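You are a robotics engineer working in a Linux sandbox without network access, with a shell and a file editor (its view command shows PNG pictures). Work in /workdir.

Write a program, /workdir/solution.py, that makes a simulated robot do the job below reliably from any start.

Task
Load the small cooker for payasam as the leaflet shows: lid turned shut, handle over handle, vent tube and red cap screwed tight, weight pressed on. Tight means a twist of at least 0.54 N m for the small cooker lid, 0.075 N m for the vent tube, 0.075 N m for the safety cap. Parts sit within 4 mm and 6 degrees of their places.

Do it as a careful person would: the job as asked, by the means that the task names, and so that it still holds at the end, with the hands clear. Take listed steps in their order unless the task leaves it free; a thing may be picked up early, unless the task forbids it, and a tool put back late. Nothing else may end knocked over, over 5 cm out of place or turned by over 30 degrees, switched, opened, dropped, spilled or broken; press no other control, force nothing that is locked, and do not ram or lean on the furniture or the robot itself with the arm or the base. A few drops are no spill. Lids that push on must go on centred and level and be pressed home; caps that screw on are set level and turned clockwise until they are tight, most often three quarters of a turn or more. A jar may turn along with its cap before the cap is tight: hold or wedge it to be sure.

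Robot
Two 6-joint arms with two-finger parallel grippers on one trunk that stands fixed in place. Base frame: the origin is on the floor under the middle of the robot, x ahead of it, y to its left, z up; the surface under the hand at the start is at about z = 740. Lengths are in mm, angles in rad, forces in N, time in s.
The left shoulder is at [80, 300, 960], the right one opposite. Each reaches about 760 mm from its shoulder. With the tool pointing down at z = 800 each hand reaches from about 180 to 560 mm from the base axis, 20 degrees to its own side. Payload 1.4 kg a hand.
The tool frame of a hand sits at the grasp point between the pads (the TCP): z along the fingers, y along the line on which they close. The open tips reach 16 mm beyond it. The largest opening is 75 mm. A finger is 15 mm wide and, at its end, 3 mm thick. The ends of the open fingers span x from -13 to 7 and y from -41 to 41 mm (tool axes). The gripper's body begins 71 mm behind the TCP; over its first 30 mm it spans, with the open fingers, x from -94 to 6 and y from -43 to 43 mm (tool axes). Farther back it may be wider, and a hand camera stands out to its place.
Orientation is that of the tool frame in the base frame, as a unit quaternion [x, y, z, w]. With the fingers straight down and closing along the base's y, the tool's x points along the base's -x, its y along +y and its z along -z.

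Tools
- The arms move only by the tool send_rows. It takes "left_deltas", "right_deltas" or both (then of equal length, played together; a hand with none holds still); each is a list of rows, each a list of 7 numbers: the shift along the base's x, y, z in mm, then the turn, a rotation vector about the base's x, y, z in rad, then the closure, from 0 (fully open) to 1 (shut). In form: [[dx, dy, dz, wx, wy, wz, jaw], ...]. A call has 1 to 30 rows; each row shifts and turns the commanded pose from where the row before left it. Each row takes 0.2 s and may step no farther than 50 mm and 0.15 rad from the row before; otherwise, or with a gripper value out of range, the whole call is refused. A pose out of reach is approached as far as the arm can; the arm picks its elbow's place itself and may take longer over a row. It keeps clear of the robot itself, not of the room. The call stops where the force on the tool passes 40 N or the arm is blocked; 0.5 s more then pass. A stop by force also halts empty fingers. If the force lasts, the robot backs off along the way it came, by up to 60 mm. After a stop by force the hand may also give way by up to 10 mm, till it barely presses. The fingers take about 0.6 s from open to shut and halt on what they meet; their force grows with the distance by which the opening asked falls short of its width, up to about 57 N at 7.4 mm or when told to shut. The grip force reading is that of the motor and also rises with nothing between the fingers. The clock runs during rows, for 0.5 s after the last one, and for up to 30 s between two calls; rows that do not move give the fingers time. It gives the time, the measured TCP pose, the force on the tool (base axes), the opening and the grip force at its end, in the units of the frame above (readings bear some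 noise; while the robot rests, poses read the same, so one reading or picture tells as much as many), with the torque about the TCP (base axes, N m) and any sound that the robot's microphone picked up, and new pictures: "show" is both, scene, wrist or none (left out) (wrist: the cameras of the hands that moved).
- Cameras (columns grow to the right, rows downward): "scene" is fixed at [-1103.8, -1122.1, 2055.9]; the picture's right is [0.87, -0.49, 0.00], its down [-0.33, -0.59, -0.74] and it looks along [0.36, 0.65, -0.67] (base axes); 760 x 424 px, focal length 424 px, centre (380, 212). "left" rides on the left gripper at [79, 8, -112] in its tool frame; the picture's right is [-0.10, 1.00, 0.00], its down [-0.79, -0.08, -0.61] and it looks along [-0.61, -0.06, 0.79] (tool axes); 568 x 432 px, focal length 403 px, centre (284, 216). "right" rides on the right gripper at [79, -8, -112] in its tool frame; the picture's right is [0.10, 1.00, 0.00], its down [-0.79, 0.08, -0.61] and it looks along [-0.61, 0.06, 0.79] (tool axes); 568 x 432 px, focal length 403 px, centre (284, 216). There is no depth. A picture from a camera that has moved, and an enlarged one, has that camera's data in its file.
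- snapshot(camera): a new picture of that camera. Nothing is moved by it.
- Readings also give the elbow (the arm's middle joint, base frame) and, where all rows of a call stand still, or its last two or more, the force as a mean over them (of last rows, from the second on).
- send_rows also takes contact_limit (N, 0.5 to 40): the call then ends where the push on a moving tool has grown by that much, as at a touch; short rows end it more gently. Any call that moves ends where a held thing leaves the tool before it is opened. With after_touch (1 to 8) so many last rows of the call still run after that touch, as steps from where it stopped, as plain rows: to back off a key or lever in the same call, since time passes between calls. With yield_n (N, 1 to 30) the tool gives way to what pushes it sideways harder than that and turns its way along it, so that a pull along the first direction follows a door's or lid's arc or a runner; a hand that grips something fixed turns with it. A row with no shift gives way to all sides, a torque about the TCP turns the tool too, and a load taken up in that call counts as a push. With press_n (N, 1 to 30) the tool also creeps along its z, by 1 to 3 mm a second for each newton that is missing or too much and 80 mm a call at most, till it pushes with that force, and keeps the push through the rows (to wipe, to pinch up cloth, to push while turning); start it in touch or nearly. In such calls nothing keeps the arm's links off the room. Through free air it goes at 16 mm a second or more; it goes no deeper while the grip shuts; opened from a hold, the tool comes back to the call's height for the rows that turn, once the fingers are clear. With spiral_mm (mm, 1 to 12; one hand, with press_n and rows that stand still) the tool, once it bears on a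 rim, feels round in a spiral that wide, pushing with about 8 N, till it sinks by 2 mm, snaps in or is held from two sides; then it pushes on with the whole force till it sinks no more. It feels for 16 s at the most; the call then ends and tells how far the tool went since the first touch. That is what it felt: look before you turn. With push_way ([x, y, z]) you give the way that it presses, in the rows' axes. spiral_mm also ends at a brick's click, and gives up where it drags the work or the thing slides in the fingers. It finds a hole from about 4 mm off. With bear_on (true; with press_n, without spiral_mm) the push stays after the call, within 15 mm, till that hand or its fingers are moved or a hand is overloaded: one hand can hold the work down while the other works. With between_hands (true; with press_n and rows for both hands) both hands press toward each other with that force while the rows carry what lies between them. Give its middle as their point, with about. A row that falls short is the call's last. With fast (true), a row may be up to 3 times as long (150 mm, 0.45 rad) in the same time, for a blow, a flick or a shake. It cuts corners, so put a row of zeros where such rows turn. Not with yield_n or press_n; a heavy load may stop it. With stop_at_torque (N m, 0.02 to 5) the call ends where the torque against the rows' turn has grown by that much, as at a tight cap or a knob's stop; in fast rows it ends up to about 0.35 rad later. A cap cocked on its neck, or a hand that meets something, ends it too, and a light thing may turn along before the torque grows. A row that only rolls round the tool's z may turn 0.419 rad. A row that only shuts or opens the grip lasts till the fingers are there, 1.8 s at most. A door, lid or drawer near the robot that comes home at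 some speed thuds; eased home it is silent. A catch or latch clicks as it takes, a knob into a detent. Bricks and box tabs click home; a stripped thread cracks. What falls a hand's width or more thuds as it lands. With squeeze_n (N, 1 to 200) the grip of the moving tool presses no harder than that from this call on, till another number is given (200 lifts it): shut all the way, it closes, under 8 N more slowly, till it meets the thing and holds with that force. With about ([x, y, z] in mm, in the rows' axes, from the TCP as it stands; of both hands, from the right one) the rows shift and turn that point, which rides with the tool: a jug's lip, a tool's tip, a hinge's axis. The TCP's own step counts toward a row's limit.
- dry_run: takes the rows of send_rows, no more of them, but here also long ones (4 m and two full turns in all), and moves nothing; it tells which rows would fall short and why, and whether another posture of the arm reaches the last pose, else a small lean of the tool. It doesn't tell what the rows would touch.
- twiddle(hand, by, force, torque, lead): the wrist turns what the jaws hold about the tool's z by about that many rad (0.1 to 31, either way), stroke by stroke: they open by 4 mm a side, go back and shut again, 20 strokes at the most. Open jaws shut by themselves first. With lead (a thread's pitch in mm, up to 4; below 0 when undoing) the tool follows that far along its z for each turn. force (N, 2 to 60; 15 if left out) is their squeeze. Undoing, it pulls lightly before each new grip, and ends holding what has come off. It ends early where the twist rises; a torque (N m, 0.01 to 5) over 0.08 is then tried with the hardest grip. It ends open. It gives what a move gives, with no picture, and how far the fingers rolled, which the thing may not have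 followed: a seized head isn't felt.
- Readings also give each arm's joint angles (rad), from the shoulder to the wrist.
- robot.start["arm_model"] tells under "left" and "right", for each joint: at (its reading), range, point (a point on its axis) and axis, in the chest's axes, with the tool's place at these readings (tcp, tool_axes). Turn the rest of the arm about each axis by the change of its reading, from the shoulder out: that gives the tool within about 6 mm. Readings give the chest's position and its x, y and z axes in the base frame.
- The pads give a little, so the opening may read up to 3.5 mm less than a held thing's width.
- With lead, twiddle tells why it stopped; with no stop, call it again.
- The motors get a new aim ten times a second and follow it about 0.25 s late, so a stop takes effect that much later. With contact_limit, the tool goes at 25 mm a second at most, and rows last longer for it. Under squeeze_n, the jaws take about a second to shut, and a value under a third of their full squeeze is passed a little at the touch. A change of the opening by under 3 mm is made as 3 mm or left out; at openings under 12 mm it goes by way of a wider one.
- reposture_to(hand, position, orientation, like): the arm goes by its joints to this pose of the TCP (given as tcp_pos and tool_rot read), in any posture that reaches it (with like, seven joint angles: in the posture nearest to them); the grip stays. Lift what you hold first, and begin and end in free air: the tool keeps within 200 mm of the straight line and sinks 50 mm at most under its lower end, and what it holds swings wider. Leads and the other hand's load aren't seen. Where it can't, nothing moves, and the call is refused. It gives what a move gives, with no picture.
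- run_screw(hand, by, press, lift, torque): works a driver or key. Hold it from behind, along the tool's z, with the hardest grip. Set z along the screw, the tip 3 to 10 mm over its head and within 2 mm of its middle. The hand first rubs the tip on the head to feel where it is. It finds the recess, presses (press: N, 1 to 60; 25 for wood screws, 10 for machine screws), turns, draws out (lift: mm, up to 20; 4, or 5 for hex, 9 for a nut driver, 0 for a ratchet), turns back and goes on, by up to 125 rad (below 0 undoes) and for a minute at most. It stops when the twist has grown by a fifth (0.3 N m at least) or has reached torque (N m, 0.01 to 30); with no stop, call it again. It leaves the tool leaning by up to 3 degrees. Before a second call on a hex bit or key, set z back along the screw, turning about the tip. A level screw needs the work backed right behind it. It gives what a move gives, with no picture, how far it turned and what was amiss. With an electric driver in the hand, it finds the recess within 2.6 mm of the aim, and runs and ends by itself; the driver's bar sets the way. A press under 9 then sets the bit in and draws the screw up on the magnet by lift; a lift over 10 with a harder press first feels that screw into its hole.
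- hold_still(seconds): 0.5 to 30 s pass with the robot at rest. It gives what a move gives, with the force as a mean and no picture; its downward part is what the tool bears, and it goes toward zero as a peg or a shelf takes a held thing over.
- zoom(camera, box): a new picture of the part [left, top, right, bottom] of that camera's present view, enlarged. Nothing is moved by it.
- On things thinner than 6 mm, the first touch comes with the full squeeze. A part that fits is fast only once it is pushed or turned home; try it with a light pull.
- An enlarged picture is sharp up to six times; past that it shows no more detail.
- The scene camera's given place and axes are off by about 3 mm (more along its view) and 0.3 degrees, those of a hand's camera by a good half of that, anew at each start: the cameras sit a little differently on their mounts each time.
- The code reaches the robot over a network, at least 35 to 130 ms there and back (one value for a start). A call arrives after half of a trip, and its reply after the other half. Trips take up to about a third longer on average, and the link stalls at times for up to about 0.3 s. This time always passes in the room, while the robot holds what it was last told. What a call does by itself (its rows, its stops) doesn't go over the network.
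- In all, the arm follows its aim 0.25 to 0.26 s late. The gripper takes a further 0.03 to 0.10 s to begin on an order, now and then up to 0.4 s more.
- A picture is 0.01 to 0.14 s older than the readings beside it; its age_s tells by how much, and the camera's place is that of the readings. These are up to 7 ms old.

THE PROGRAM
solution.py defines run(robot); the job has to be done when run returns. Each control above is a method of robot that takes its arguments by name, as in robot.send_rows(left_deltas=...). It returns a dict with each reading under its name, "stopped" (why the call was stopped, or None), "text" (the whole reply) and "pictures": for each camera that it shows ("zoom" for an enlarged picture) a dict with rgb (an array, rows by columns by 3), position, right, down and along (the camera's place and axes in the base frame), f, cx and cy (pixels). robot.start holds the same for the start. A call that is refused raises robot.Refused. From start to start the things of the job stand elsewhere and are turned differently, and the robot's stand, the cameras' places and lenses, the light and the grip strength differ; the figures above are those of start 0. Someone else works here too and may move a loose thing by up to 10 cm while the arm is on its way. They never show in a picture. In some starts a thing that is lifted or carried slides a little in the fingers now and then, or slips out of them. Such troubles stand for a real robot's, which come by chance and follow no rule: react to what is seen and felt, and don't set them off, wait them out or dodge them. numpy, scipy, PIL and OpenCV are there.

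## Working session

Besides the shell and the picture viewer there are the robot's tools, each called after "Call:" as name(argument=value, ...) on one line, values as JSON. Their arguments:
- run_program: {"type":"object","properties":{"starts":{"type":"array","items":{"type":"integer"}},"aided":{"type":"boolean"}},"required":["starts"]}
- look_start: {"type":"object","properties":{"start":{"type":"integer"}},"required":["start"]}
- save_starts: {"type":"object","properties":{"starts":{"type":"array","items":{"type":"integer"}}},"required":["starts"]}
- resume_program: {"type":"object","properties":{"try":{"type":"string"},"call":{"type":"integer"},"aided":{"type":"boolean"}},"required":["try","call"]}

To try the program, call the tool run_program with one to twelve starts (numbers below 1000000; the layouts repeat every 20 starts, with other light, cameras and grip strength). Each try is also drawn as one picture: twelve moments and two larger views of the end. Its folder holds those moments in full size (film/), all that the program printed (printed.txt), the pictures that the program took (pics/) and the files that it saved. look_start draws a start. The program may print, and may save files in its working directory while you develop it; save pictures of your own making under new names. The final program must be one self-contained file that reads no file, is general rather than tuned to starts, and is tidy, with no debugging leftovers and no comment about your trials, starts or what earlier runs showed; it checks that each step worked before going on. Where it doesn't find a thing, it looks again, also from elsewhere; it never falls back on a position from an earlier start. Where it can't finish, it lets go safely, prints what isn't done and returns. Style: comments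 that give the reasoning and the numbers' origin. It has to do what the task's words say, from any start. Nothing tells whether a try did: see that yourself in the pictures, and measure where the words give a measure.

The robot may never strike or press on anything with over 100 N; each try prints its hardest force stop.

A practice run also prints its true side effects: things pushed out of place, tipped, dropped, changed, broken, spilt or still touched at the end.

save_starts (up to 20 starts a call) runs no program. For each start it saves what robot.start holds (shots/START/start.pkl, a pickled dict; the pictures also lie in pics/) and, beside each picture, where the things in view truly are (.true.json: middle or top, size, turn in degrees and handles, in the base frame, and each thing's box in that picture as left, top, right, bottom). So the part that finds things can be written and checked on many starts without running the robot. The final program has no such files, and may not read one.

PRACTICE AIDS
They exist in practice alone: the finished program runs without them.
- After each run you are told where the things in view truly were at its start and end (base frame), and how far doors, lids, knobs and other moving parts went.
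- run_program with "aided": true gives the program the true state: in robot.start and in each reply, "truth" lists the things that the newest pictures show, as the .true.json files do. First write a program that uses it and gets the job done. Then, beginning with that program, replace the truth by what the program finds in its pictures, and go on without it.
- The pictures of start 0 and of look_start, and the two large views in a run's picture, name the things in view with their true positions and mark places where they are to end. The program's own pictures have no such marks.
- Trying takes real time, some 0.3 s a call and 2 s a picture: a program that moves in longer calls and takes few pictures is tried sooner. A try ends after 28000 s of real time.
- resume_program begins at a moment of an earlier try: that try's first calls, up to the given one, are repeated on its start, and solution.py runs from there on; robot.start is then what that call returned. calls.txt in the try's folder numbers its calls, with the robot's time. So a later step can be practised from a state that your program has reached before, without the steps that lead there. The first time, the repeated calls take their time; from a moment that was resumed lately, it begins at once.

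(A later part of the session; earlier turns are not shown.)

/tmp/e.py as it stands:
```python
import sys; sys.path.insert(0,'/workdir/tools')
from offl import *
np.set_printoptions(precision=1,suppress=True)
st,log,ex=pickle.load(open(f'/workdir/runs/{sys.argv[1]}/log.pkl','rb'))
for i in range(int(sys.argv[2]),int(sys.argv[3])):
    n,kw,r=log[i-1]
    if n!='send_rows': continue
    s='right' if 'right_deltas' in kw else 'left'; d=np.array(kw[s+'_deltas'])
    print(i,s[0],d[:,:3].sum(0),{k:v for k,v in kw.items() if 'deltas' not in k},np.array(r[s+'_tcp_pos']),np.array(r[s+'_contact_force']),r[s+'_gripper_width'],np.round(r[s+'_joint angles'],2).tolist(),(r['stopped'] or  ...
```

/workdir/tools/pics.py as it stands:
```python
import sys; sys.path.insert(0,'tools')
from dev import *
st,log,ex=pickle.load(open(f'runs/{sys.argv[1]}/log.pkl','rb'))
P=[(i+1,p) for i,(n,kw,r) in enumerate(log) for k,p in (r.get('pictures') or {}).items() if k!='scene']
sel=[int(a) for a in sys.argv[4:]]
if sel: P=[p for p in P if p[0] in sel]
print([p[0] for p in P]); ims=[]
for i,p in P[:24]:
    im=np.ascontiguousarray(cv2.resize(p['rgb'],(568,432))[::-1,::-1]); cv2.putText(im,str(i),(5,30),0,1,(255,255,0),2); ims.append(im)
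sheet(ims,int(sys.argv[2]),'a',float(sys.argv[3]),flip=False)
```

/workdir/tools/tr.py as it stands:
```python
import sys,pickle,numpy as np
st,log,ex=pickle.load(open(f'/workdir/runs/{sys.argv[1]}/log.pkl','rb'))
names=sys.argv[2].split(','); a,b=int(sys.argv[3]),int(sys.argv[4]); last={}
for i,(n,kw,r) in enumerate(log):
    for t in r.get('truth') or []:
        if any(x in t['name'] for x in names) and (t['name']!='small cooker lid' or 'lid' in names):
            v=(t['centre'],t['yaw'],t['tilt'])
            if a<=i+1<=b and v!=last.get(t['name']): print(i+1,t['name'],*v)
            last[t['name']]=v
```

Call:
run_program(starts=[158,159,161,162,163,174], aided=true)

```text
start 158: the program ran to its end; ended at 774 s after 352 calls; force stops 0; side effects: none; picture: runs/061_start158/film.png
truly, at the start (base frame, mm): small cooker middle [425.0, -171.0, 801.0], turned -174.0 degrees; cooker grid middle [497.0, 18.0, 753.0], turned 93.0 degrees; dal pan middle [360.0, -365.0, 762.0], turned 90.0 degrees; jaggery pan middle [510.0, -365.0, 762.0], turned 90.0 degrees; pan cover middle [327.0, 28.0, 757.0], turned 90.0 degrees; rubber gasket middle [435.0, -605.0, 749.0], turned 90.0 degrees; small cooker lid middle [392.0, 254.0, 769.0], turned 157.0 degrees; safety cap middle [355.0, -465.0, 751.0], turned -134.0 degrees; whistle weight middle [303.0, -471.0, 756.0], turned -105.0 degrees; green tray middle [406.0, 168.0, 746.0], turned -90.0 degrees; green tray middle [435.0, -505.0, 746.0], turned -90.0 degrees
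truly, at the end (base frame, mm): small cooker middle [302.0, -100.0, 801.0], turned 140.0 degrees; dal pan middle [336.0, -128.0, 774.0], turned 74.0 degrees; jaggery pan middle [336.0, -129.0, 805.0], turned 151.0 degrees; pan cover middle [335.0, -130.0, 829.0], turned 90.0 degrees; rubber gasket middle [435.0, -605.0, 749.0], turned 90.0 degrees; small cooker lid middle [392.0, 254.0, 769.0], turned 157.0 degrees; vent tube middle [624.0, -463.0, 750.0], turned 146.0 degrees; safety cap middle [355.0, -465.0, 751.0], turned -134.0 degrees; whistle weight middle [301.0, -470.0, 756.0], turned 166.0 degrees; green tray middle [435.0, -505.0, 746.0], turned -90.0 degrees; green tray middle [406.0, 168.0, 746.0], turned -90.0 degrees
Trouble: the dal pan is not where it was.

start 159: the program ran to its end; ended at 1133 s after 510 calls; force stops 0; side effects: none; picture: runs/061_start159/film.png
truly, at the start (base frame, mm): small cooker middle [448.0, -32.0, 801.0], turned -180.0 degrees; cooker grid middle [503.0, 153.0, 753.0], turned 88.0 degrees; dal pan middle [357.0, -211.0, 762.0], turned 90.0 degrees; jaggery pan middle [507.0, -211.0, 762.0], turned 90.0 degrees; pan cover middle [343.0, 159.0, 757.0], turned 88.0 degrees; rubber gasket middle [431.0, -451.0, 749.0], turned 90.0 degrees; small cooker lid middle [431.0, 353.0, 769.0], turned -92.0 degrees; safety cap middle [447.0, -339.0, 751.0], turned 133.0 degrees; whistle weight middle [316.0, -355.0, 756.0], turned 169.0 degrees; green tray middle [431.0, -351.0, 746.0], turned -90.0 degrees; green tray middle [429.0, 296.0, 746.0], turned -92.0 degrees; yellow tray middle [440.0, -765.0, 757.0], turned -90.0 degrees
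truly, at the end (base frame, mm): small cooker middle [307.0, -23.0, 801.0], turned 141.0 degrees; cooker grid middle [343.0, -49.0, 753.0], turned 98.0 degrees; dal pan middle [342.0, -49.0, 774.0], turned 108.0 degrees; jaggery pan middle [343.0, -49.0, 805.0], turned -87.0 degrees; pan cover middle [342.0, -49.0, 829.0], turned -72.0 degrees; rubber gasket middle [431.0, -451.0, 749.0], turned 90.0 degrees; small cooker lid middle [431.0, 353.0, 769.0], turned -92.0 degrees; vent tube middle [609.0, -227.0, 750.0], turned 25.0 degrees; safety cap middle [447.0, -339.0, 751.0], turned 133.0 degrees; whistle weight middle [316.0, -355.0, 757.0], turned -164.0 degrees; green tray middle [431.0, -351.0, 746.0], turned -90.0 degrees; green tray middle [429.0, 296.0, 746.0], turned -92.0 degrees; yellow tray middle [440.0, -765.0, 757.0], turned -90.0 degrees
Trouble: the jaggery pan is not where it was.
Trouble: the jaggery pan slipped out of the fingers.

start 161: the program ran to its end; ended at 908 s after 417 calls; force stops 0; side effects: none; picture: runs/061_start161/film.png
truly, at the start (base frame, mm): small cooker middle [495.0, -180.0, 801.0], turned 180.0 degrees; cooker grid middle [583.0, 10.0, 753.0], turned 86.0 degrees; dal pan middle [433.0, -368.0, 762.0], turned 92.0 degrees; jaggery pan middle [583.0, -363.0, 762.0], turned 92.0 degrees; pan cover middle [441.0, 6.0, 758.0], turned -5.0 degrees; rubber gasket middle [516.0, -605.0, 749.0], turned 92.0 degrees; small cooker lid middle [518.0, 212.0, 769.0], turned -94.0 degrees; vent tube middle [638.0, -458.0, 754.0], turned -116.0 degrees; safety cap middle [424.0, -448.0, 751.0], turned -3.0 degrees; whistle weight middle [402.0, -534.0, 756.0], turned 28.0 degrees; green tray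 middle [513.0, 155.0, 746.0], turned -94.0 degrees; green tray middle [513.0, -505.0, 746.0], turned -88.0 degrees
truly, at the end (base frame, mm): small cooker middle [342.0, -114.0, 801.0], turned 141.0 degrees; dal pan middle [374.0, -141.0, 774.0], turned 142.0 degrees; pan cover middle [374.0, -142.0, 829.0], turned -135.0 degrees; rubber gasket middle [516.0, -605.0, 749.0], turned 92.0 degrees; small cooker lid middle [518.0, 212.0, 769.0], turned -94.0 degrees; vent tube middle [637.0, -457.0, 754.0], turned 155.0 degrees; safety cap middle [424.0, -448.0, 751.0], turned -3.0 degrees; whistle weight middle [401.0, -532.0, 757.0], turned 118.0 degrees; green tray middle [513.0, -505.0, 746.0], turned -88.0 degrees; green tray middle [513.0, 155.0, 746.0], turned -94.0 degrees

start 162: the program ran to its end; ended at 910 s after 445 calls; force stops 0; side effects: none; picture: runs/061_start162/film.png
truly, at the start (base frame, mm): small cooker middle [445.0, -130.0, 801.0], turned 180.0 degrees; cooker grid middle [549.0, 55.0, 753.0], turned 91.0 degrees; dal pan middle [360.0, -315.0, 762.0], turned 90.0 degrees; jaggery pan middle [497.0, -302.0, 762.0], turned 90.0 degrees; pan cover middle [374.0, 56.0, 758.0], turned -30.0 degrees; rubber gasket middle [467.0, -560.0, 749.0], turned 90.0 degrees; small cooker lid middle [437.0, 308.0, 769.0], turned 144.0 degrees; vent tube middle [616.0, -338.0, 750.0], turned -80.0 degrees; safety cap middle [346.0, -500.0, 751.0], turned 104.0 degrees; whistle weight middle [373.0, -424.0, 756.0], turned -143.0 degrees; green tray middle [467.0, 194.0, 746.0], turned -89.0 degrees; green tray middle [435.0, -455.0, 746.0], turned -90.0 degrees
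truly, at the end (base frame, mm): small cooker middle [302.0, -83.0, 801.0], turned 140.0 degrees; pan cover middle [335.0, -110.0, 829.0], turned -140.0 degrees; rubber gasket middle [467.0, -560.0, 749.0], turned 90.0 degrees; small cooker lid middle [437.0, 308.0, 769.0], turned 144.0 degrees; vent tube middle [616.0, -338.0, 750.0], turned -80.0 degrees; safety cap middle [346.0, -500.0, 751.0], turned 104.0 degrees; whistle weight middle [375.0, -426.0, 756.0], turned -53.0 degrees; green tray middle [435.0, -455.0, 746.0], turned -90.0 degrees; green tray middle [467.0, 194.0, 746.0], turned -89.0 degrees
Trouble: the jaggery pan slipped out of the fingers.
Trouble: the jaggery pan slipped out of the fingers.

start 163: the program ran to its end; ended at 662 s after 323 calls; force stops 0; side effects: none; picture: runs/061_start163/film.png
truly, at the start (base frame, mm): small cooker middle [445.0, -80.0, 801.0], turned -180.0 degrees; cooker grid middle [535.0, 119.0, 753.0], turned 87.0 degrees; dal pan middle [358.0, -262.0, 762.0], turned 90.0 degrees; jaggery pan middle [508.0, -261.0, 762.0], turned 90.0 degrees; pan cover middle [376.0, 129.0, 757.0], turned 87.0 degrees; rubber gasket middle [435.0, -501.0, 749.0], turned 90.0 degrees; small cooker lid middle [467.0, 321.0, 769.0], turned -93.0 degrees; vent tube middle [561.0, -349.0, 754.0], turned 112.0 degrees; safety cap middle [485.0, -382.0, 751.0], turned 134.0 degrees; whistle weight middle [389.0, -383.0, 756.0], turned -176.0 degrees; green tray middle [464.0, 264.0, 746.0], turned -93.0 degrees; green tray middle [434.0, -401.0, 746.0], turned -90.0 degrees
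truly, at the end (base frame, mm): small cooker middle [317.0, -44.0, 801.0], turned 141.0 degrees; cooker grid middle [352.0, -69.0, 753.0], turned 74.0 degrees; dal pan middle [350.0, -70.0, 774.0], turned 119.0 degrees; jaggery pan middle [349.0, -70.0, 805.0], turned 35.0 degrees; pan cover middle [351.0, -70.0, 829.0], turned 87.0 degrees; rubber gasket middle [435.0, -501.0, 749.0], turned 90.0 degrees; small cooker lid middle [467.0, 321.0, 769.0], turned -93.0 degrees; vent tube middle [531.0, -415.0, 754.0], turned -97.0 degrees; safety cap middle [485.0, -382.0, 751.0], turned 134.0 degrees; whistle weight middle [387.0, -382.0, 757.0], turned 156.0 degrees; green tray middle [435.0, -401.0, 746.0], turned -90.0 degrees; green tray middle [464.0, 264.0, 746.0], turned -93.0 degrees

start 174: the program ran to its end; ended at 868 s after 409 calls; force stops 0; side effects: none; picture: runs/061_start174/film.png
truly, at the start (base frame, mm): small cooker middle [539.0, 12.0, 801.0], turned -180.0 degrees; cooker grid middle [622.0, 205.0, 753.0], turned 92.0 degrees; dal pan middle [460.0, -165.0, 762.0], turned 90.0 degrees; jaggery pan middle [610.0, -165.0, 762.0], turned 90.0 degrees; pan cover middle [462.0, 199.0, 757.0], turned 92.0 degrees; rubber gasket middle [535.0, -405.0, 749.0], turned 90.0 degrees; small cooker lid middle [533.0, 399.0, 769.0], turned -88.0 degrees; safety cap middle [414.0, -367.0, 751.0], turned 132.0 degrees; whistle weight middle [419.0, -289.0, 756.0], turned -3.0 degrees; green tray middle [535.0, -305.0, 746.0], turned -90.0 degrees; green tray middle [536.0, 342.0, 746.0], turned -88.0 degrees
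truly, at the end (base frame, mm): small cooker middle [387.0, 28.0, 801.0], turned 142.0 degrees; jaggery pan middle [421.0, 1.0, 805.0], turned 132.0 degrees; pan cover middle [420.0, 1.0, 829.0], turned 94.0 degrees; rubber gasket middle [535.0, -405.0, 749.0], turned 90.0 degrees; small cooker lid middle [533.0, 399.0, 769.0], turned -88.0 degrees; vent tube middle [732.0, -245.0, 750.0], turned 89.0 degrees; safety cap middle [414.0, -367.0, 751.0], turned 132.0 degrees; whistle weight middle [419.0, -287.0, 757.0], turned 87.0 degrees; green tray middle [536.0, 342.0, 746.0], turned -88.0 degrees; green tray middle [535.0, -305.0, 746.0], turned -90.0 degrees
Trouble: the fingers met something beside the jaggery pan.
Trouble: the fingers met something beside the jaggery pan.
Trouble: the pan cover is not where it was.
```

```bash
cd /workdir; python3 tools/audit.py 061_start158 061_start159 061_start161 061_start162 061_start163 061_start174 | cut -c1-70; for r in 158 159 161 162 163 174; do echo == $r; grep -E "TROUBLE|see_tilt|nudged (dal|jag)|take_out|CHECKPOINT (dal|jag)" runs/061_start$r/log.txt | sed 's/  */ /g' | cut -c1-130 | sed -n 1,16p; done
```

```text
158 grid0.9/753 dal1.4/774 jagg2.0/805 pan2.6/829 gask488.0/749 lid376
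159 grid2.9/753 dal2.0/774 jagg2.9/805 pan2.0/829 gask411.3/749 lid460
161 grid2.1/753 dal1.2/774 jagg2.2/805 pan1.6/829 gask485.0/749 lid426
162 grid3.6/753 dal1.4/774 jagg2.7/805 pan0.5/829 gask468.6/749 lid415
163 grid2.6/753 dal0.9/774 jagg1.5/805 pan1.2/829 gask438.4/749 lid455
174 grid1.3/753 dal0.5/774 jagg0.8/805 pan1.0/829 gask422.5/749 lid458
== 158
# 149 TROUBLE the dal pan is not where it was
# 191 CHECKPOINT dal pan
# 232 see_tilt True a32 est2.0 [0.03 0. ] [-3.53 -1.2 49.95] TRUE[-2.71 -0.55 49. ] y-148 t3
# 268 nudged dal pan [ 2.63 -1.61] lag1.5 TRUE[ 1.29 -0.55 16. ] y73 t0
# 271 take_out TRUE[ 182.29 -238.55 4. ] y77 t0 TRUE[ 1.29 -0.55 16. ] y73 t0
# 311 see_tilt False a32 est1.0 [-0.02 0.01] [ 0.84 -2.73 48.14] TRUE[ 1.29 -1.55 47. ] y151 t0
# 311 CHECKPOINT jaggery pan
== 159
# 158 nudged dal pan [-0.48 -2.12] lag1.5 TRUE[ 1.82 -0.13 16. ] y87 t0
# 161 CHECKPOINT dal pan
# 201 see_tilt True a32 est5.6 [-0.05 -0.09] [ 2.57 3.11 49.6 ] TRUE[ 2.82 2.87 49. ] y107 t6
# 233 nudged dal pan [-7.14 -7.54] lag1.5 TRUE[ 2.82 -0.13 16. ] y101 t0
# 236 take_out TRUE[ 172.82 -158.13 4. ] y109 t0 TRUE[ 2.82 -0.13 16. ] y101 t0
# 245 TROUBLE the jaggery pan is not where it was
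# 291 see_tilt True a32 est4.4 [ 0.04 -0.07] [ 0.3 3.28 49.98] TRUE[ 0.82 2.87 49. ] y-129 t5
# 302 TROUBLE the jaggery pan slipped out of the fingers
# 360 see_tilt True a34 est16.5 [ 0.28 -0.02] [-8.69 7.16 52.34] TRUE[-8.18 6.87 50. ] y-120 t16
# 394 nudged dal pan [-0.02 -8.23] lag1.5 TRUE[ 1.82 1.87 16. ] y108 t0
# 408 nudged dal pan [-0.36 -2.53] lag4.0 TRUE[ 1.82 -2.13 16. ] y109 t0
# 422 nudged dal pan [0.56 2.14] lag1.8 TRUE[ 1.82 0.87 16. ] y108 t0
# 426 take_out TRUE[ 110.82 -199.13 4. ] y135 t0 TRUE[ 1.82 0.87 16. ] y108 t0
# 467 see_tilt False a33 est0.3 [ 0. -0.] [ 2.21 0.68 48.53] TRUE[ 2.82 0.87 47. ] y-87 t0
# 467 CHECKPOINT jaggery pan
== 161
# 170 CHECKPOINT dal pan
# 211 see_tilt True a32 est3.4 [-0.04 -0.04] [-0.54 2.84 50.05] TRUE[-0.18 1.87 49. ] y-123 t3
# 246 nudged dal pan [-1.07 -3.11] lag1.5 TRUE[-0.18 -2.13 16. ] y136 t0
# 249 take_out TRUE[ 204.82 -227.13 4. ] y83 t0 TRUE[-0.18 -2.13 16. ] y136 t0
# 291 see_tilt True a32 est2.7 [-0.02 -0.04] [-0.3 1.38 50.16] TRUE[-0.18 -0.13 49. ] y86 t2
# 325 nudged dal pan [-5.93 0.97] lag1.5 TRUE[-1.18 -0.13 16. ] y142 t0
# 328 take_out TRUE[ 210.82 -225.13 4. ] y91 t0 TRUE[-1.18 -0.13 16. ] y142 t0
# 371 see_tilt False a32 est0.8 [-0.01 0. ] [-1.95 0.91 47.25] TRUE[-2.18 -0.13 47. ] y-133 t0
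# 371 CHECKPOINT jaggery pan
== 162
# 196 nudged dal pan [-1.7 -0.84] lag1.5 TRUE[ 0.29 -0.55 16. ] y128 t0
# 199 CHECKPOINT dal pan
# 238 see_tilt True a33 est2.1 [0.02 0.03] [-1.6 -1.08 49.54] TRUE[-1.71 -0.55 50. ] y65 t3
# 247 TROUBLE the jaggery pan slipped out of the fingers
# 256 see_tilt True a34 est16.1 [0.18 0.21] [ -1.12 -10.93 51.76] TRUE[-0.71 -9.55 50. ] y55 t17
# 266 TROUBLE the jaggery pan slipped out of the fingers
# 324 see_tilt True a32 est15.4 [0.15 0.22] [ 1.05 -19.9 51.46] TRUE[ 4.29 -15.55 51. ] y45 t16
# 361 nudged dal pan [-14.02 7.27] lag1.5 TRUE[ 1.29 0.45 16. ] y119 t0
# 364 take_out TRUE[ 166.29 -193.55 4. ] y59 t0 TRUE[ 1.29 0.45 16. ] y119 t0
# 402 see_tilt False a32 est0.5 [ 0. -0.01] [ 1.16 1.18 48.74] TRUE[ 2.29 1.45 47. ] y3 t0
# 402 CHECKPOINT jaggery pan
== 163
# 158 nudged dal pan [-1.55 -1.7 ] lag1.5 TRUE[-0.18 -0.13 16. ] y125 t0
# 161 CHECKPOINT dal pan
# 204 see_tilt True a31 est3.8 [-0. 0.07] [-0.33 -2.81 49.88] TRUE[-1.18 -2.13 49. ] y83 t4
# 238 nudged dal pan [-4.71 -0.19] lag1.5 TRUE[-0.18 0.87 16. ] y119 t0
# 241 take_out TRUE[ 162.82 -191.13 4. ] y79 t0 TRUE[-0.18 0.87 16. ] y119 t0
# 283 see_tilt False a32 est1.3 [-0.02 -0. ] [-0.34 0.65 47.6 ] TRUE[-1.18 0.87 47. ] y35 t0
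# 283 CHECKPOINT jaggery pan
== 174
# 154 CHECKPOINT dal pan
# 193 see_tilt True a32 est8.7 [-0.13 0.07] [ 7.89 -5.34 49.25] TRUE[ 5.35 -3.71 49. ] y97 t9
# 203 TROUBLE the fingers met something beside the jaggery pan
# 211 see_tilt True a32 est8.9 [-0.13 0.09] [ 5.99 -4.33 49.72] TRUE[ 5.35 -3.71 49. ] y97 t9
# 221 TROUBLE the fingers met something beside the jaggery pan
# 281 see_tilt True a39 est8.8 [-0.14 0.07] [ 6.33 -4.48 49.94] TRUE[ 5.35 -3.71 49. ] y97 t9
# 317 nudged dal pan [-2.39 -2.06] lag1.5 TRUE[ 0.35 0.29 16. ] y89 t0
# 320 take_out TRUE[ 191.35 -160.71 4. ] y104 t0 TRUE[ 0.35 0.29 16. ] y89 t0
# 359 see_tilt False a40 est0.5 [-0.01 0. ] [ 0.46 -0.8 47.85] TRUE[ 0.35 -0.71 47. ] y132 t0
# 359 CHECKPOINT jaggery pan
# 369 TROUBLE the pan cover is not where it was
```

```bash
cd /workdir && python3 /tmp/e.py 061_start162 243 249 | cut -c1-190; python3 /tmp/e.py 061_start162 262 268| cut -c1-190; python3 /tmp/e.py 061_start159 206 214| cut -c1-190; python3 /tmp/e.py 061_start174 199 204| cut -c1-190; python3 tools/tr.py 061_start159 "dal pan,jaggery pan,cooker grid" 198 226 | cut -c1-200
```

```text
243 r [  0.2  -0.1 -12.9] {'contact_limit': 10} [ 316.2 -159.3  843.7] [-1.  -0.6  1.2] 12.9 [0.54, 0.14, 0.0, 2.22, 0.57, 1.83, 0.86] 
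244 r [-0.2  0.  -5.9] {'contact_limit': 10} [ 315.9 -158.4  837.2] [-0.9 -0.5  0.6] 12.9 [0.54, 0.16, 0.0, 2.23, 0.55, 1.83, 0.86] 
245 r [ 0.  -0.9 -3.4] {'contact_limit': 10} [ 316.8 -158.6  834.2] [-0.1  1.2  1.4] 12.9 [0.54, 0.17, 0.0, 2.24, 0.53, 1.83, 0.86] 
246 r [0. 0. 0.] {'squeeze_n': 200} [ 317.3 -158.7  833.8] [ 0.5 -0.5  2.6] 3.1 [0.54, 0.17, 0.0, 2.24, 0.53, 1.83, 0.85] 
247 r [ 0.5 -0.4 95. ] {} [ 316.9 -158.9  878.3] [-0.7 -0.3 -0.5] 0.0 [0.54, 0.08, 0.0, 2.14, 0.72, 1.83, 0.85] stopped in row 6 (right hand): the held 
248 r [0. 0. 0.] {} [ 316.8 -158.8  878.1] [ 0.9 -0.4  0.4] 8.0 [0.54, 0.09, 0.0, 2.14, 0.72, 1.83, 0.85] 
262 r [  0.7  -2.  -12. ] {'contact_limit': 10} [ 323.3 -162.4  855.4] [0.6 0.7 0. ] 12.6 [0.52, 0.14, 0.0, 2.18, 0.62, 1.83, 0.84] 
263 r [-0.4 -0.8 -5.8] {'contact_limit': 10} [ 323.4 -163.   850.9] [0.1 0.6 0.9] 12.6 [0.52, 0.14, 0.0, 2.19, 0.6, 1.83, 0.84] 
264 r [-0.6 -0.2 -5.3] {'contact_limit': 10} [ 323.3 -163.5  845.5] [-0.2 -0.6  0.6] 12.6 [0.52, 0.15, 0.0, 2.2, 0.58, 1.83, 0.83] 
265 r [0. 0. 0.] {'squeeze_n': 200} [ 322.  -164.1  844.5] [ 0.  -0.6  0. ] 2.4 [0.52, 0.15, 0.0, 2.21, 0.58, 1.82, 0.82] 
266 r [ 2.7  1.1 96.1] {} [ 325.1 -162.6  877.9] [ 0.8 -0.4 -1.7] 0.0 [0.52, 0.1, 0.0, 2.12, 0.71, 1.83, 0.82] stopped in row 5 (right hand): the held 
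267 r [0. 0. 0.] {} [ 325.  -162.6  877.7] [-0.5 -0.1 -0.7] 8.0 [0.52, 0.1, 0.0, 2.12, 0.71, 1.83, 0.82] 
206 r [0. 0. 0.] {'show': 'wrist'} [315.2  22.3 870.7] [ 0.2 -0.8  0.3] 12.9 [0.91, 0.35, 0.0, 1.87, 0.47, 1.72, 0.47] 
207 r [  7.8   1.9 -12.7] {'contact_limit': 10} [323.2  24.  857. ] [-1.  -1.5 -0.9] 12.9 [0.9, 0.4, 0.0, 1.87, 0.43, 1.72, 0.47] 
208 r [-0.2  0.3 -4.9] {'contact_limit': 10} [323.8  24.8 853.5] [0.7 0.  0.5] 12.9 [0.9, 0.4, 0.0, 1.88, 0.41, 1.72, 0.47] 
209 r [-0.8 -0.5 -5.4] {'contact_limit': 10} [323.   23.7 847.2] [-0.5 -1.6  1.2] 12.9 [0.9, 0.41, 0.0, 1.89, 0.39, 1.7, 0.46] 
210 r [0. 0. 0.] {'squeeze_n': 200} [320.9  23.6 845.8] [-0.6 -0.4 -0.5] 2.8 [0.9, 0.42, 0.0, 1.89, 0.39, 1.7, 0.46] 
211 r [ 2.4 -0.2 97. ] {} [322.7  25.1 940.4] [ 0.6 -1.1 -2.4] 2.3 [0.9, 0.31, 0.0, 1.65, 0.74, 1.71, 0.46] 
212 r [0. 0. 0.] {'show': 'wrist'} [322.8  25.2 940.5] [ 0.2  0.6 -2.9] 2.3 [0.9, 0.31, 0.0, 1.65, 0.74, 1.71, 0.46] 
213 r [ 178.  -172.6  -98.5] {} [ 499.4 -148.2  844.4] [ 0.3 -0.1 -2.1] 2.3 [0.35, 0.59, 0.0, 1.62, 0.47, 1.63, 0.09] 
199 r [0. 0. 0.] {'show': 'wrist'} [380.1  18.5 846.1] [ 0.  -0.5  0.4] 13.2 [0.73, 0.61, 0.0, 1.57, 0.6, 1.36, -0.24] 
200 r [-1.8  1.6 -3.1] {'contact_limit': 10} [378.8  20.1 843. ] [ 0.3 -0.6 -0.1] 13.2 [0.73, 0.62, 0.0, 1.57, 0.59, 1.36, -0.24] 
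201 r [ -0.8  -0.  -12. ] {'contact_limit': 10} [378.   20.2 831.2] [-0.8  0.  -0.9] 13.2 [0.73, 0.64, 0.0, 1.58, 0.57, 1.36, -0.23] 
202 r [-0.1 -0.2 -6.2] {'contact_limit': 10} [380.7  22.1 825.2] [2.5 0.1 1.5] 13.2 [0.74, 0.65, 0.0, 1.6, 0.53, 1.37, -0.23] 
203 r [-2.9 -2.1 -4.1] {'contact_limit': 10} [382.3  22.  821.9] [3.  0.  3.8] 13.0 [0.74, 0.65, 0.0, 1.61, 0.51, 1.37, -0.23] 
210 cooker grid [349.0, -44.0, 753.0] 95.0 0
210 dal pan [349.0, -42.0, 774.0] 101.0 0
210 jaggery pan [348.0, -45.0, 808.0] 117.0 3
211 jaggery pan [351.0, -42.0, 898.0] 119.0 4
212 jaggery pan [351.0, -41.0, 898.0] 119.0 4
213 jaggery pan [512.0, -209.0, 808.0] 109.0 2
214 jaggery pan [514.0, -208.0, 783.0] 109.0 2
215 jaggery pan [513.0, -208.0, 771.0] 109.0 2
216 jaggery pan [513.0, -208.0, 765.0] 109.0 2
217 jaggery pan [513.0, -208.0, 763.0] 109.0 1
219 jaggery pan [513.0, -208.0, 762.0] 109.0 0
```

```bash
cd /workdir && python3 tools/pics.py 061_start159 3 0.8 201 206 212 223 291 296; sed -n 112,125p src/50_parts.py
```

```text
[201, 206, 212, 223, 291]
    def body(self):
        """The part without its handles."""
        return Thing(self.name, [solid for solid in self.solids if isinstance(solid, Ring)], self.T)


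def make_parts():
    def pan(name, face):
        return Part(name, [Ring(52, 54.5, 5, 36), Ring(0, 54, 0, 24)], rims((53.7, 36, 0), (51.2, 36, 0), (54.2, 5, 1)),
                    [(53.7, 36), (51.2, 36)], face)

    def stud(x):
        return [Ring(0, 10, 0, BOSS_TOP, x), Ring(0, 4, 0, STUD_TOP, x)]

    def vent(k):
```

View /workdir/pics/a.png

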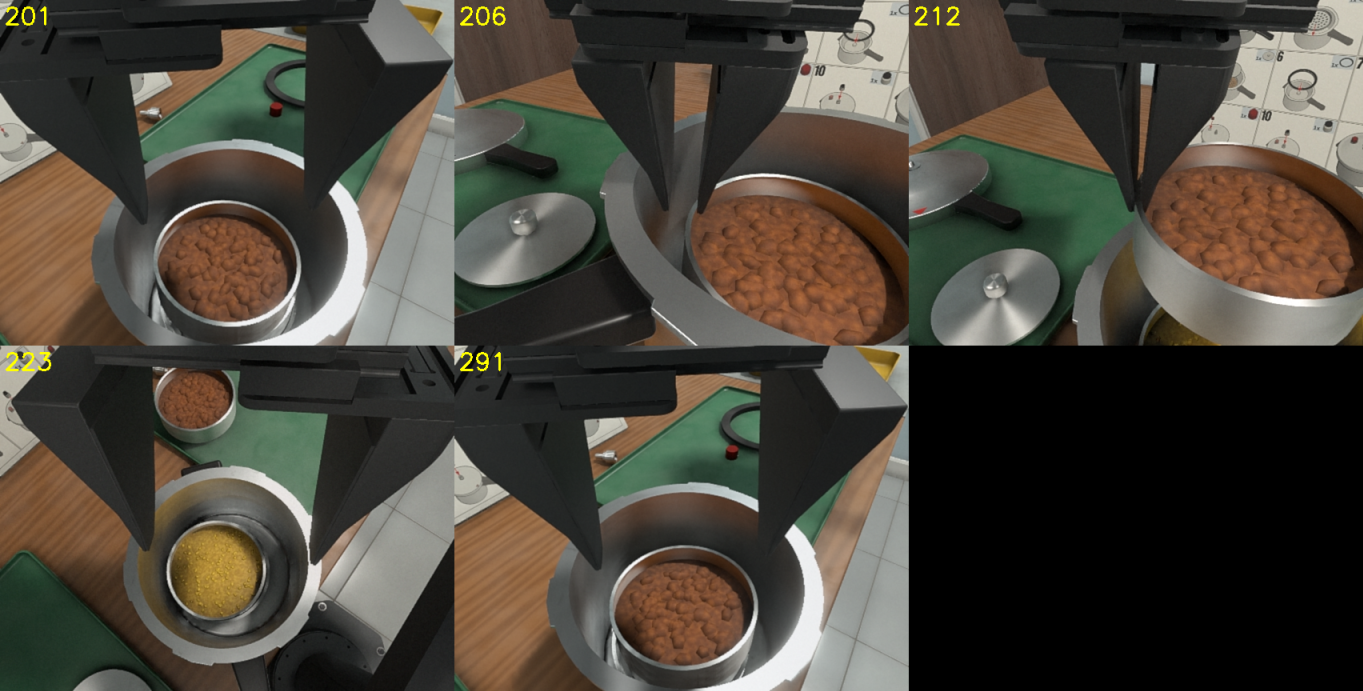

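```bash
cd /workdir && for r in 158 159 161 162 163 174; do echo == $r; grep -E "fit dip jag|fit fit_large (body|cooker).*|see_tilt|# [0-9]+ +grip|TROUBLE" runs/061_start$r/log.txt | grep -B2 -A1 "fit dip jag" | grep -v "^--" | grep -v see_tilt | sed 's/  */ /g' | cut -c1-130; done; python3 tools/tr.py 061_start159 "dal pan,jaggery pan,cooker grid" 200 211 | cut -c1-200
```

```text
== 158
# 232 fit fit_large body r s0.68 n139 d[-0.6 1.03 1.03] tilt0.0 
# 238 fit dip jaggery pan r s0.40 n51 d[ 1.55 -0.88 0.58] tilt2.0 err[ 5.61 -1.81 1.53]
# 243 grip 3.4 [0.3 0.4 3.6]
== 159
# 201 fit fit_large body l s0.77 n153 d[-2.78 4.24 -0.05] tilt0.0 
# 206 fit dip jaggery pan r s0.50 n84 d[ 7.15 1.36 -2.46] tilt5.6 err[ 6.07 2.19 -1.85]
# 210 grip 2.8 [-0.6 -0.4 -0.5]
# 291 fit fit_large body l s0.74 n149 d[-2.77 4.34 0.33] tilt0.0 
# 297 fit dip jaggery pan r s0.48 n63 d[ 2.25 1.75 -1.88] tilt4.4 err[ 0.7 2.92 -0.9 ]
# 301 grip 3.0 [0.3 0.2 1.9]
# 360 fit fit_large body r s0.62 n123 d[ 0.45 2.22 -0.03] tilt0.0 
# 365 fit dip jaggery pan r s0.61 n106 d[-4.91 -0.01 -0.9 ] tilt16.5 err[-2.98 -0.28 1.44]
# 369 grip 2.3 [-0.6 -0.2 1. ]
== 161
# 211 fit fit_large body r s0.56 n114 d[ 0.16 -0.04 -0.24] tilt0.0 
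# 217 fit dip jaggery pan r s0.79 n100 d[ 0.57 0.29 -0.56] tilt3.4 err[ 4.14 -0.54 0.49]
# 221 grip 3.2 [-2.2 -0.8 0.4]
# 291 fit fit_large body r s0.58 n118 d[ 0.07 -0.71 0.44] tilt0.0 
# 297 fit dip jaggery pan r s0.76 n97 d[ 0.12 1.98 -0.74] tilt2.7 err[3.61 1.29 0.42]
# 301 grip 3.2 [-0.9 -1.3 0. ]
== 162
# 238 fit fit_large body r s0.73 n149 d[ 0.15 1.47 -0.18] tilt0.0 
# 242 fit dip jaggery pan r s0.50 n63 d[ 0.04 -0.53 -1.18] tilt2.1 err[ 4.57 -0.97 -1.63]
# 246 grip 3.1 [ 0.5 -0.5 2.6]
# 256 fit fit_large body r s0.77 n168 d[-0.48 2.21 -0.08] tilt0.0 
# 261 fit dip jaggery pan r s0.47 n91 d[-1.38 -4.45 -1.21] tilt16.1 err[ 2.02 -4.91 0.55]
# 265 grip 2.4 [ 0. -0.6 0. ]
# 324 fit fit_large body r s0.72 n137 d[0.6 0.05 0.91] tilt0.0 
# 329 fit dip jaggery pan r s0.50 n86 d[ 0.45 0.88 -1.19] tilt15.4 err[ 2.05 -3.59 -0.74]
# 333 grip 2.8 [-0.1 0.5 -0.4]
== 163
# 204 fit fit_large body l s0.73 n137 d[0.72 4.88 0.15] tilt0.0 
# 211 fit dip jaggery pan r s0.72 n84 d[-2.23 -4.39 -0.66] tilt3.8 err[ 1.18 -3.62 0.21]
# 215 grip 2.5 [ 0.8 -0.5 1. ]
== 174
# 193 fit fit_large body r s0.62 n125 d[ 1.5 -1.34 0.35] tilt0.0 
# 199 fit dip jaggery pan r s0.97 n97 d[-1.6 1.61 -0. ] tilt8.7 err[6.46 0.49 0.25]
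# 203 TROUBLE the fingers met something beside the jaggery pan
# 211 fit fit_large body l s0.68 n139 d[ 0.3 -1.33 0.95] tilt0.0 
# 218 fit dip jaggery pan r s0.86 n89 d[ 4.51 2.79 -0.43] tilt8.9 err[7.32 1.33 0.28]
# 221 TROUBLE the fingers met something beside the jaggery pan
# 281 fit fit_large body l s0.63 n133 d[-0.22 -1.39 1.66] tilt0.0 
# 288 fit dip jaggery pan r s0.91 n91 d[ 3.84 0.37 -0.73] tilt8.8 err[ 6.61 -0.79 0.21]
# 292 grip 3.2 [-1.2 -1.3 5.2]
210 cooker grid [349.0, -44.0, 753.0] 95.0 0
210 dal pan [349.0, -42.0, 774.0] 101.0 0
210 jaggery pan [348.0, -45.0, 808.0] 117.0 3
211 jaggery pan [351.0, -42.0, 898.0] 119.0 4
```

```bash
cd /workdir && cat src/10_geom.py src/30_vision.py
```

```text
from copy import copy
from functools import lru_cache

import cv2
import numpy as np
from numpy.linalg import inv
from scipy.optimize import least_squares
from scipy.spatial import cKDTree
from scipy.spatial.transform import Rotation

DEG = np.pi / 180
UP = np.array([0.0, 0.0, 1.0])
DOWN = np.diag([-1.0, 1.0, -1.0])  # fingers down, closing along y, camera toward the robot
TABLE = 740.0                      # given by the task
TRAY_FLOOR = 744.0


class Trouble(Exception):
    """A step did not come off; the caller may look again and retry."""


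# ---------------------------------------------------------------- geometry

def rot(vector):
    """Rotation matrix of a rotation vector (Rodrigues' formula)."""
    return cv2.Rodrigues(np.asarray(vector, float).reshape(3, 1))[0]


def rotvec(R):
    return Rotation.from_matrix(R).as_rotvec()


def axis_turn(axis, a):
    a = np.asarray(a, float)
    i, j = (axis + 1) % 3, (axis + 2) % 3
    R = np.zeros(a.shape + (3, 3))
    R[..., axis, axis] = 1
    R[..., i, i] = R[..., j, j] = np.cos(a)
    R[..., j, i], R[..., i, j] = np.sin(a), -np.sin(a)
    return R


def Rx(a):
    return axis_turn(0, a)


def Ry(a):
    return axis_turn(1, a)


def Rz(a):
    return axis_turn(2, a)


def pose(R=np.eye(3), p=(0, 0, 0)):
    """A 4 x 4 pose. Like most functions here it also takes whole stacks."""
    T = np.zeros(np.broadcast_shapes(np.shape(R)[:-2], np.shape(p)[:-1]) + (4, 4))
    T[..., :3, :3], T[..., :3, 3], T[..., 3, 3] = R, p, 1
    return T


def at(x=0.0, y=0.0, z=0.0):
    return pose(p=(x, y, z))


def apply(T, points):
    origin = T[:3, 3] if T.ndim == 2 else T[..., None, :3, 3]
    return np.asarray(points, float) @ T[..., :3, :3].swapaxes(-1, -2) + origin


def shifted(T, by):
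    return pose(T[..., :3, :3], T[..., :3, 3] + by)


def raised(T, height):
    return shifted(T, UP * height)


def turned(T, vector, about):
    """T turned by a rotation vector about a point."""
    R = rot(vector)
    return pose(R @ T[:3, :3], about + R @ (T[:3, 3] - about))


def norm(v):
    return np.linalg.norm(v, axis=-1)


def unit(v):
    v = np.asarray(v, float)
    return v / np.maximum(norm(v), 1e-9)[..., None]


def wrap(a):
    return (a + np.pi) % (2 * np.pi) - np.pi


def heading(a):
    """Level unit vector(s) at the angle(s) a."""
    a = np.asarray(a, float)
    return np.stack([np.cos(a), np.sin(a), np.zeros_like(a)], -1)


def bearing(v):
    return np.arctan2(v[..., 1], v[..., 0])


def angle_between(a, b):
    return np.arccos(np.clip((unit(a) * unit(b)).sum(-1), -1, 1))


def swing(a, b):
    """The shortest rotation that takes direction a to direction b."""
    return rot(unit(np.cross(a, b)) * angle_between(a, b))


def gap(A, B):
    """Shift and rotation vector that lead from pose A to pose B."""
    return B[:3, 3] - A[:3, 3], rotvec(B[:3, :3] @ A[:3, :3].T)


def line(A, B, step=30.0, turn=0.1):
    """Poses along the straight way from A (left out) to B."""
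    d, w = gap(A, B)
    n = int(max(norm(d) / step, norm(w) / turn)) + 1
    share = np.arange(1, n + 1)[:, None] / n
    return pose(Rotation.from_rotvec(w * share).as_matrix() @ A[:3, :3], A[:3, 3] + d * share)


def grid_of(*ranges):
    """All combinations of the values in the ranges, one array for each range."""
    return [values.ravel() for values in np.meshgrid(*ranges, indexing="ij")]


# ---------------------------------------------------------------- pictures

# A finger's outline as the hand camera sees it, in the tool frame with y counted from the pad:
# up the front edge on the outside, and up the back edge on the inside.
FINGER_FRONT = np.array([[7, 3.1, 10], [7, 4.2, 3.7], [7, 6, -4.9], [7, 8.4, -16], [7, 13, -25], [7, 16, -34],
                         [7, 19, -40], [7, 21.5, -48], [7, 23, -53], [7, 23, -71]], float)
FINGER_BACK = np.array([[3, 0, 16.4], [-7, 0, 14], [-12.7, 0, 8.6], [-19, 0, 0], [-25, 0, -13], [-33, 0, -26],
                        [-45, 0, -42], [-60, 0, -60]], float)
RACK_ROW = 332  # the gripper's body fills the picture below this row


def sample(image, uv):
    """Bilinear lookup at points (..., 2); zero outside the image."""
    flat = np.asarray(uv, np.float32).reshape(-1, 2)
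    padded = np.zeros(((len(flat) // 1024 + 1) * 1024, 2), np.float32)
    padded[:len(flat)] = flat
    out = cv2.remap(image, padded.reshape(-1, 1024, 2), None, cv2.INTER_LINEAR)
    return out.reshape((-1,) + image.shape[2:])[:len(flat)].reshape(np.shape(uv)[:-1] + image.shape[2:])


def blurred(image, sigma):
    return cv2.GaussianBlur(image, (0, 0), sigma)


class View:
    """A hand camera's picture with the joint angles at which it was taken.

    The maps made from it take many times its memory, so only the latest ones are kept.
    """

    def __init__(self, hand, picture):
        self.hand, self.joints, self.opening = hand, hand.joints, hand.width
        self.pixels, self.whole = picture["rgb"], hand.whole
        self.f, self.centre = picture["f"], np.array([picture["cx"], picture["cy"]]) - 0.5
        self.update()

    @property
    def rgb(self):
        return self.pixels.astype(np.float32)

    def update(self):
        """Takes over the hand's newest calibration."""
        self.tool = self.hand.tool_at(self.joints)
        self.camera = self.tool @ self.hand.mount
        self.eye = self.camera[:3, 3]
        self.free = self._not_gripper()

    def _not_gripper(self):
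        free = np.ones(self.pixels.shape[:2], np.uint8)
        scale = self.f / self.whole["f"]
        free[max(0, int(self.centre[1] + (RACK_ROW - self.whole["cy"]) * scale)):] = 0
        for s in (1, -1):
            outline = np.vstack([FINGER_FRONT[::-1], FINGER_BACK, [[7, 0, -71]]]) + [0, self.opening / 2, 0]
            polygon = np.round(self.project(apply(self.tool, outline * [1, s, 1]))).astype(np.int32)
            cv2.fillPoly(free, [polygon], 0)
            cv2.polylines(free, [polygon], True, 0, int(10 * scale))
        free[[0, 1, -2, -1]], free[:, [0, 1, -2, -1]] = 0, 0
        return free.astype(np.float32)

    def project(self, points):
        local = (points - self.eye) @ self.camera[:3, :3]
        return self.f * local[..., :2] / np.maximum(local[..., 2:], 1.0) + self.centre

    def local_rays(self, uv):
        return np.concatenate([(uv - self.centre) / self.f, np.ones(np.shape(uv)[:-1] + (1,))], -1)

    def on_plane(self, uv, z):
        d = self.local_rays(np.asarray(uv, float)) @ self.camera[:3, :3].T
        return self.eye + d * (z - self.eye[2]) / np.minimum(d[..., 2:], -0.02)

    def pixels_per_mm(self, point):
        return self.f / max((point - self.eye) @ self.camera[:3, 2], 1.0)

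    def sees(self, points):
        return sample(self.free, self.project(points)) > 0.99

    def greenness(self, sigma=0.8):
        """(G - R) / (G + R): about 0.2 on the trays, -0.16 on the wood and 0 on steel and rubber."""
        c = blurred(self.rgb, sigma)
        return (c[..., 1] - c[..., 0]) / (c[..., 1] + c[..., 0] + 8)

    @lru_cache(1)
    def slopes(self):
        """How each colour changes along the rows and along the columns. The square root evens out edges in light and shade."""
        root = np.sqrt(blurred(self.rgb, 0.7) + 4)
        return cv2.Scharr(root, -1, 1, 0) / 32, cv2.Scharr(root, -1, 0, 1) / 32

    @lru_cache(10)
    def edge_map(self, sigma):
        """Edge strength (0 to 1) times the cosine and sine of twice the edge's angle, blurred if sigma is over half a pixel."""
        if sigma > 0.5:
            return blurred(self.edge_map(0.5), sigma)
        gx, gy = self.slopes()
        xx, yy, xy = (gx * gx).sum(2), (gy * gy).sum(2), (gx * gy).sum(2)
        return np.dstack([xx - yy, 2 * xy]) * (self.free / (xx + yy + 0.6))[..., None]

    @lru_cache(2)
    def edges_by_way(self, size):
        """For each of twelve directions, the strength of the best edge that runs about that way in a disc of size pixels."""
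        edges, disc = self.edge_map(0.5), cv2.getStructuringElement(cv2.MORPH_ELLIPSE, (size, size))
        strength = norm(edges)
        return np.array([cv2.dilate(strength * (edges @ way[:2] > 0.85 * strength), disc) for way in heading(np.arange(12) * np.pi / 6)])

    def agreement(self, points, tangents, blur_mm):
        """How well the picture's edges lie along the given ones, point by point."""
        uv = self.project(points)
        t = unit(self.project(points + tangents) - uv)
        sigma = max(blur_mm * self.pixels_per_mm(points.reshape(-1, 3).mean(0)), 0.5)
        found = sample(self.edge_map(2.0 ** round(np.log2(sigma))), uv)
        return found[..., 0] * (t[..., 1] ** 2 - t[..., 0] ** 2) - found[..., 1] * 2 * t[..., 0] * t[..., 1]

    def closeness(self, points, tangents, reach_mm):
        """Point by point the strength of the best edge within reach that runs about the given way.

        Unlike agreement, this makes no more of a bundle of streaks than of one outline.
        """
        size = 2 * int(reach_mm * self.pixels_per_mm(points.reshape(-1, 3).mean(0))) + 1
        uv = self.project(points)
        twice = 2 * bearing(self.project(points + tangents) - uv) + np.pi
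        u, v = np.moveaxis(np.clip(np.round(uv), 0, np.array(self.free.shape[::-1]) - 1).astype(int), -1, 0)
        return self.edges_by_way(size)[np.round(twice / (np.pi / 6)).astype(int) % 12, v, u]

    def nearest_edges(self, points, tangents, window):
        """For each point the edge found across it within window pixels: its place, normal and whether there is one."""
        uv = self.project(points)
        t = unit(self.project(points + tangents) - uv)
        normal = np.stack([t[:, 1], -t[:, 0]], 1)
        steps = np.arange(-window - 0.5, window + 0.75, 0.5)
        across = uv[:, None] + normal[:, None] * steps[:, None]
        gx, gy = (sample(slope, across) for slope in self.slopes())
        g = cv2.GaussianBlur(norm(gx * normal[:, None, :1] + gy * normal[:, None, 1:]), (3, 1), 0)
        peak = (g[:, 1:-1] > g[:, 2:]) & (g[:, 1:-1] >= g[:, :-2]) & (g[:, 1:-1] > 0.3)
        merit = peak * np.sqrt(g[:, 1:-1]) * np.exp(-(steps[1:-1] / window) ** 2)
        k, rows = merit.argmax(1) + 1, np.arange(len(uv))
        a, b, c = g[rows, k - 1], g[rows, k], g[rows, k + 1]
        offset = steps[k] + 0.25 * (a - c) / np.minimum(a - 2 * b + c, -1e-6)
        return uv + normal * offset[:, None], normal, merit.max(1) > 0


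# ---------------------------------------------------------------- fitting shapes to edges
# A shape is a function of the eye's place in the thing's own frame. It gives the points and
# tangents of the edges seen from there, as an array (n, 2, 3).

def ring(radius, z=0.0, spacing=5.0, centre=(0, 0)):
    a = np.linspace(0, 2 * np.pi, max(24, int(2 * np.pi * radius / spacing)), endpoint=False)
    return np.stack([radius * heading(a) + [*centre, z], heading(a + np.pi / 2)], 1)


def segment(a, b, spacing=4.0):
    a, b = np.array(a, float), np.array(b, float)
    n = max(2, int(norm(b - a) / spacing))
    return np.stack([a + (b - a) * ((np.arange(n) + 0.5) / n)[:, None], np.tile(unit(b - a), (n, 1))], 1)


def polyline(points, spacing=4.0):
    return np.concatenate([segment(a, b, spacing) for a, b in zip(points[:-1], points[1:])])


def seen_edges(shape, view, T, hidden):
    edges = shape(apply(inv(T), view.eye))
    points, tangents = apply(T, edges[:, 0]), edges[:, 1] @ T[:3, :3].T
    keep = view.sees(points)
    if hidden is not None:
        keep &= ~hidden(view, points)
    return points[keep], tangents[keep]


class Fit:
    """A fitted pose, with the points of the shape that are in view and which of them lie on edges."""

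    def __init__(self, T, points, hits):
        self.T, self.place, self.points, self.hits = T, T[:3, 3], points, hits
        self.count = int(hits.sum())
        self.support = self.count / (len(hits) + 3)


class Search:
    """Seeks the pose near a guess at which a shape's edges lie on those in the views.

    shifts (mm) and turns (degrees, about the point about) tell how far off the guess may be along
    the base's axes. grain is the size of the finest detail in mm. A pose is given as six numbers x.
    """

    def __init__(self, shape, views, guess, shifts, turns=(0, 0, 0), about=None, hidden=None, grain=0.5):
        self.shape, self.views, self.guess, self.hidden, self.grain = shape, views, guess, hidden, grain
        self.about = guess[:3, 3] if about is None else about
        self.spread = np.maximum(np.concatenate([shifts, np.array(turns) * DEG]), 1e-6)
        self.random = np.random.default_rng(0)

    def placed(self, x):
        return shifted(turned(self.guess, x[3:], self.about), x[:3])

    def edges(self, x):
        seen = [(view, *seen_edges(self.shape, view, self.placed(x), self.hidden)) for view in self.views]
        return [entry for entry in seen if len(entry[1])]

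    def ranked(self, x, scatter, count, smear):
        """Random poses round x, best first, and the blur at which they were told apart."""
        trials = x + self.random.standard_normal((count, 6)) @ scatter.T
        turn = (Rotation.from_rotvec(trials[:, 3:]).as_matrix() @ rot(x[3:]).T).transpose(0, 2, 1)
        score, blur, edges = -0.002 * ((trials / self.spread) ** 2).sum(1), self.grain, self.edges(x)
        total = sum(len(points) for _, points, _ in edges)
        stride = total // 180 + 1
        for view, points, tangents in edges:
            moved = (points[::stride] - self.about - x[:3]) @ turn + self.about + trials[:, None, :3]
            blur = max(self.grain, smear * np.sqrt(((moved - points[::stride]) ** 2).sum(2).mean()))
            score += view.agreement(moved, tangents[::stride] @ turn, blur).sum(1) * stride / total * (blur / self.grain) ** 0.5
        return trials[np.argsort(-score)], blur

    def narrow(self, x, scatter, rounds):
        """A random search that draws closer round its best finds round by round."""
        for _ in range(rounds):
            best, blur = self.ranked(x, scatter, 400, 0.25)
            x = best[:8].mean(0)
            scatter = np.linalg.cholesky(np.cov(best[:25].T) * 1.2 + np.diag((0.02 * self.spread) ** 2))
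            if blur <= self.grain:
                break
        return x

    def polish(self, x):
        """Least squares on the nearest edges."""
        for window in (2.0, 1.5, 1.2, 1.2):
            normal_matrix, gradient = np.diag(self.spread ** -2.0), -x / self.spread ** 2
            tried, misses = np.zeros((0, 3)), np.zeros(0)
            for view, points, tangents in self.edges(x):
                pixel = max(1.0, 0.4 * self.grain * view.pixels_per_mm(points.mean(0)))
                edge, normal, found = view.nearest_edges(points, tangents, window * pixel)
                uv = view.project(points)
                miss = np.where(found, ((edge - uv) * normal).sum(1) / pixel, 9.0)
                moves = [*np.eye(3), *(np.cross(axis, points - self.about - x[:3]) for axis in np.eye(3))]
                J = np.stack([((view.project(points + 1e-3 * m) - uv) * normal).sum(1) for m in moves], 1) * 1e3 / pixel
                # Neighbouring points err together, so each counts as if it were good to a whole pixel.
                weight = found / (1 + (miss / 0.5) ** 2) ** 2
                normal_matrix += J.T @ (J * weight[:, None])
                gradient += J.T @ (miss * weight)
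                tried, misses = np.vstack([tried, points]), np.append(misses, miss)
            x = x + np.linalg.solve(normal_matrix, gradient)
        return Fit(self.placed(x), tried, np.abs(misses) < 0.6)

    def best(self):
        """A rim has edges side by side, and the first find may lie on the wrong one: so try round it, too."""
        first = self.narrow(np.zeros(6), np.diag(self.spread), 9)
        reach = np.minimum(self.spread, np.repeat([5 * self.grain, 2 * DEG], 3))
        trials, starts = self.ranked(first, np.diag(reach), 1500, 0.0)[0][:40], [first]
        for trial in trials:
            if len(starts) < 4 and min(norm((trial - start)[:2]) for start in starts) > 2 * self.grain:
                starts.append(self.narrow(trial, np.diag(0.3 * reach), 2))
        return max(map(self.polish, starts), key=lambda found: found.support)


def fit(*arguments, **options):
    return Search(*arguments, **options).best()
```

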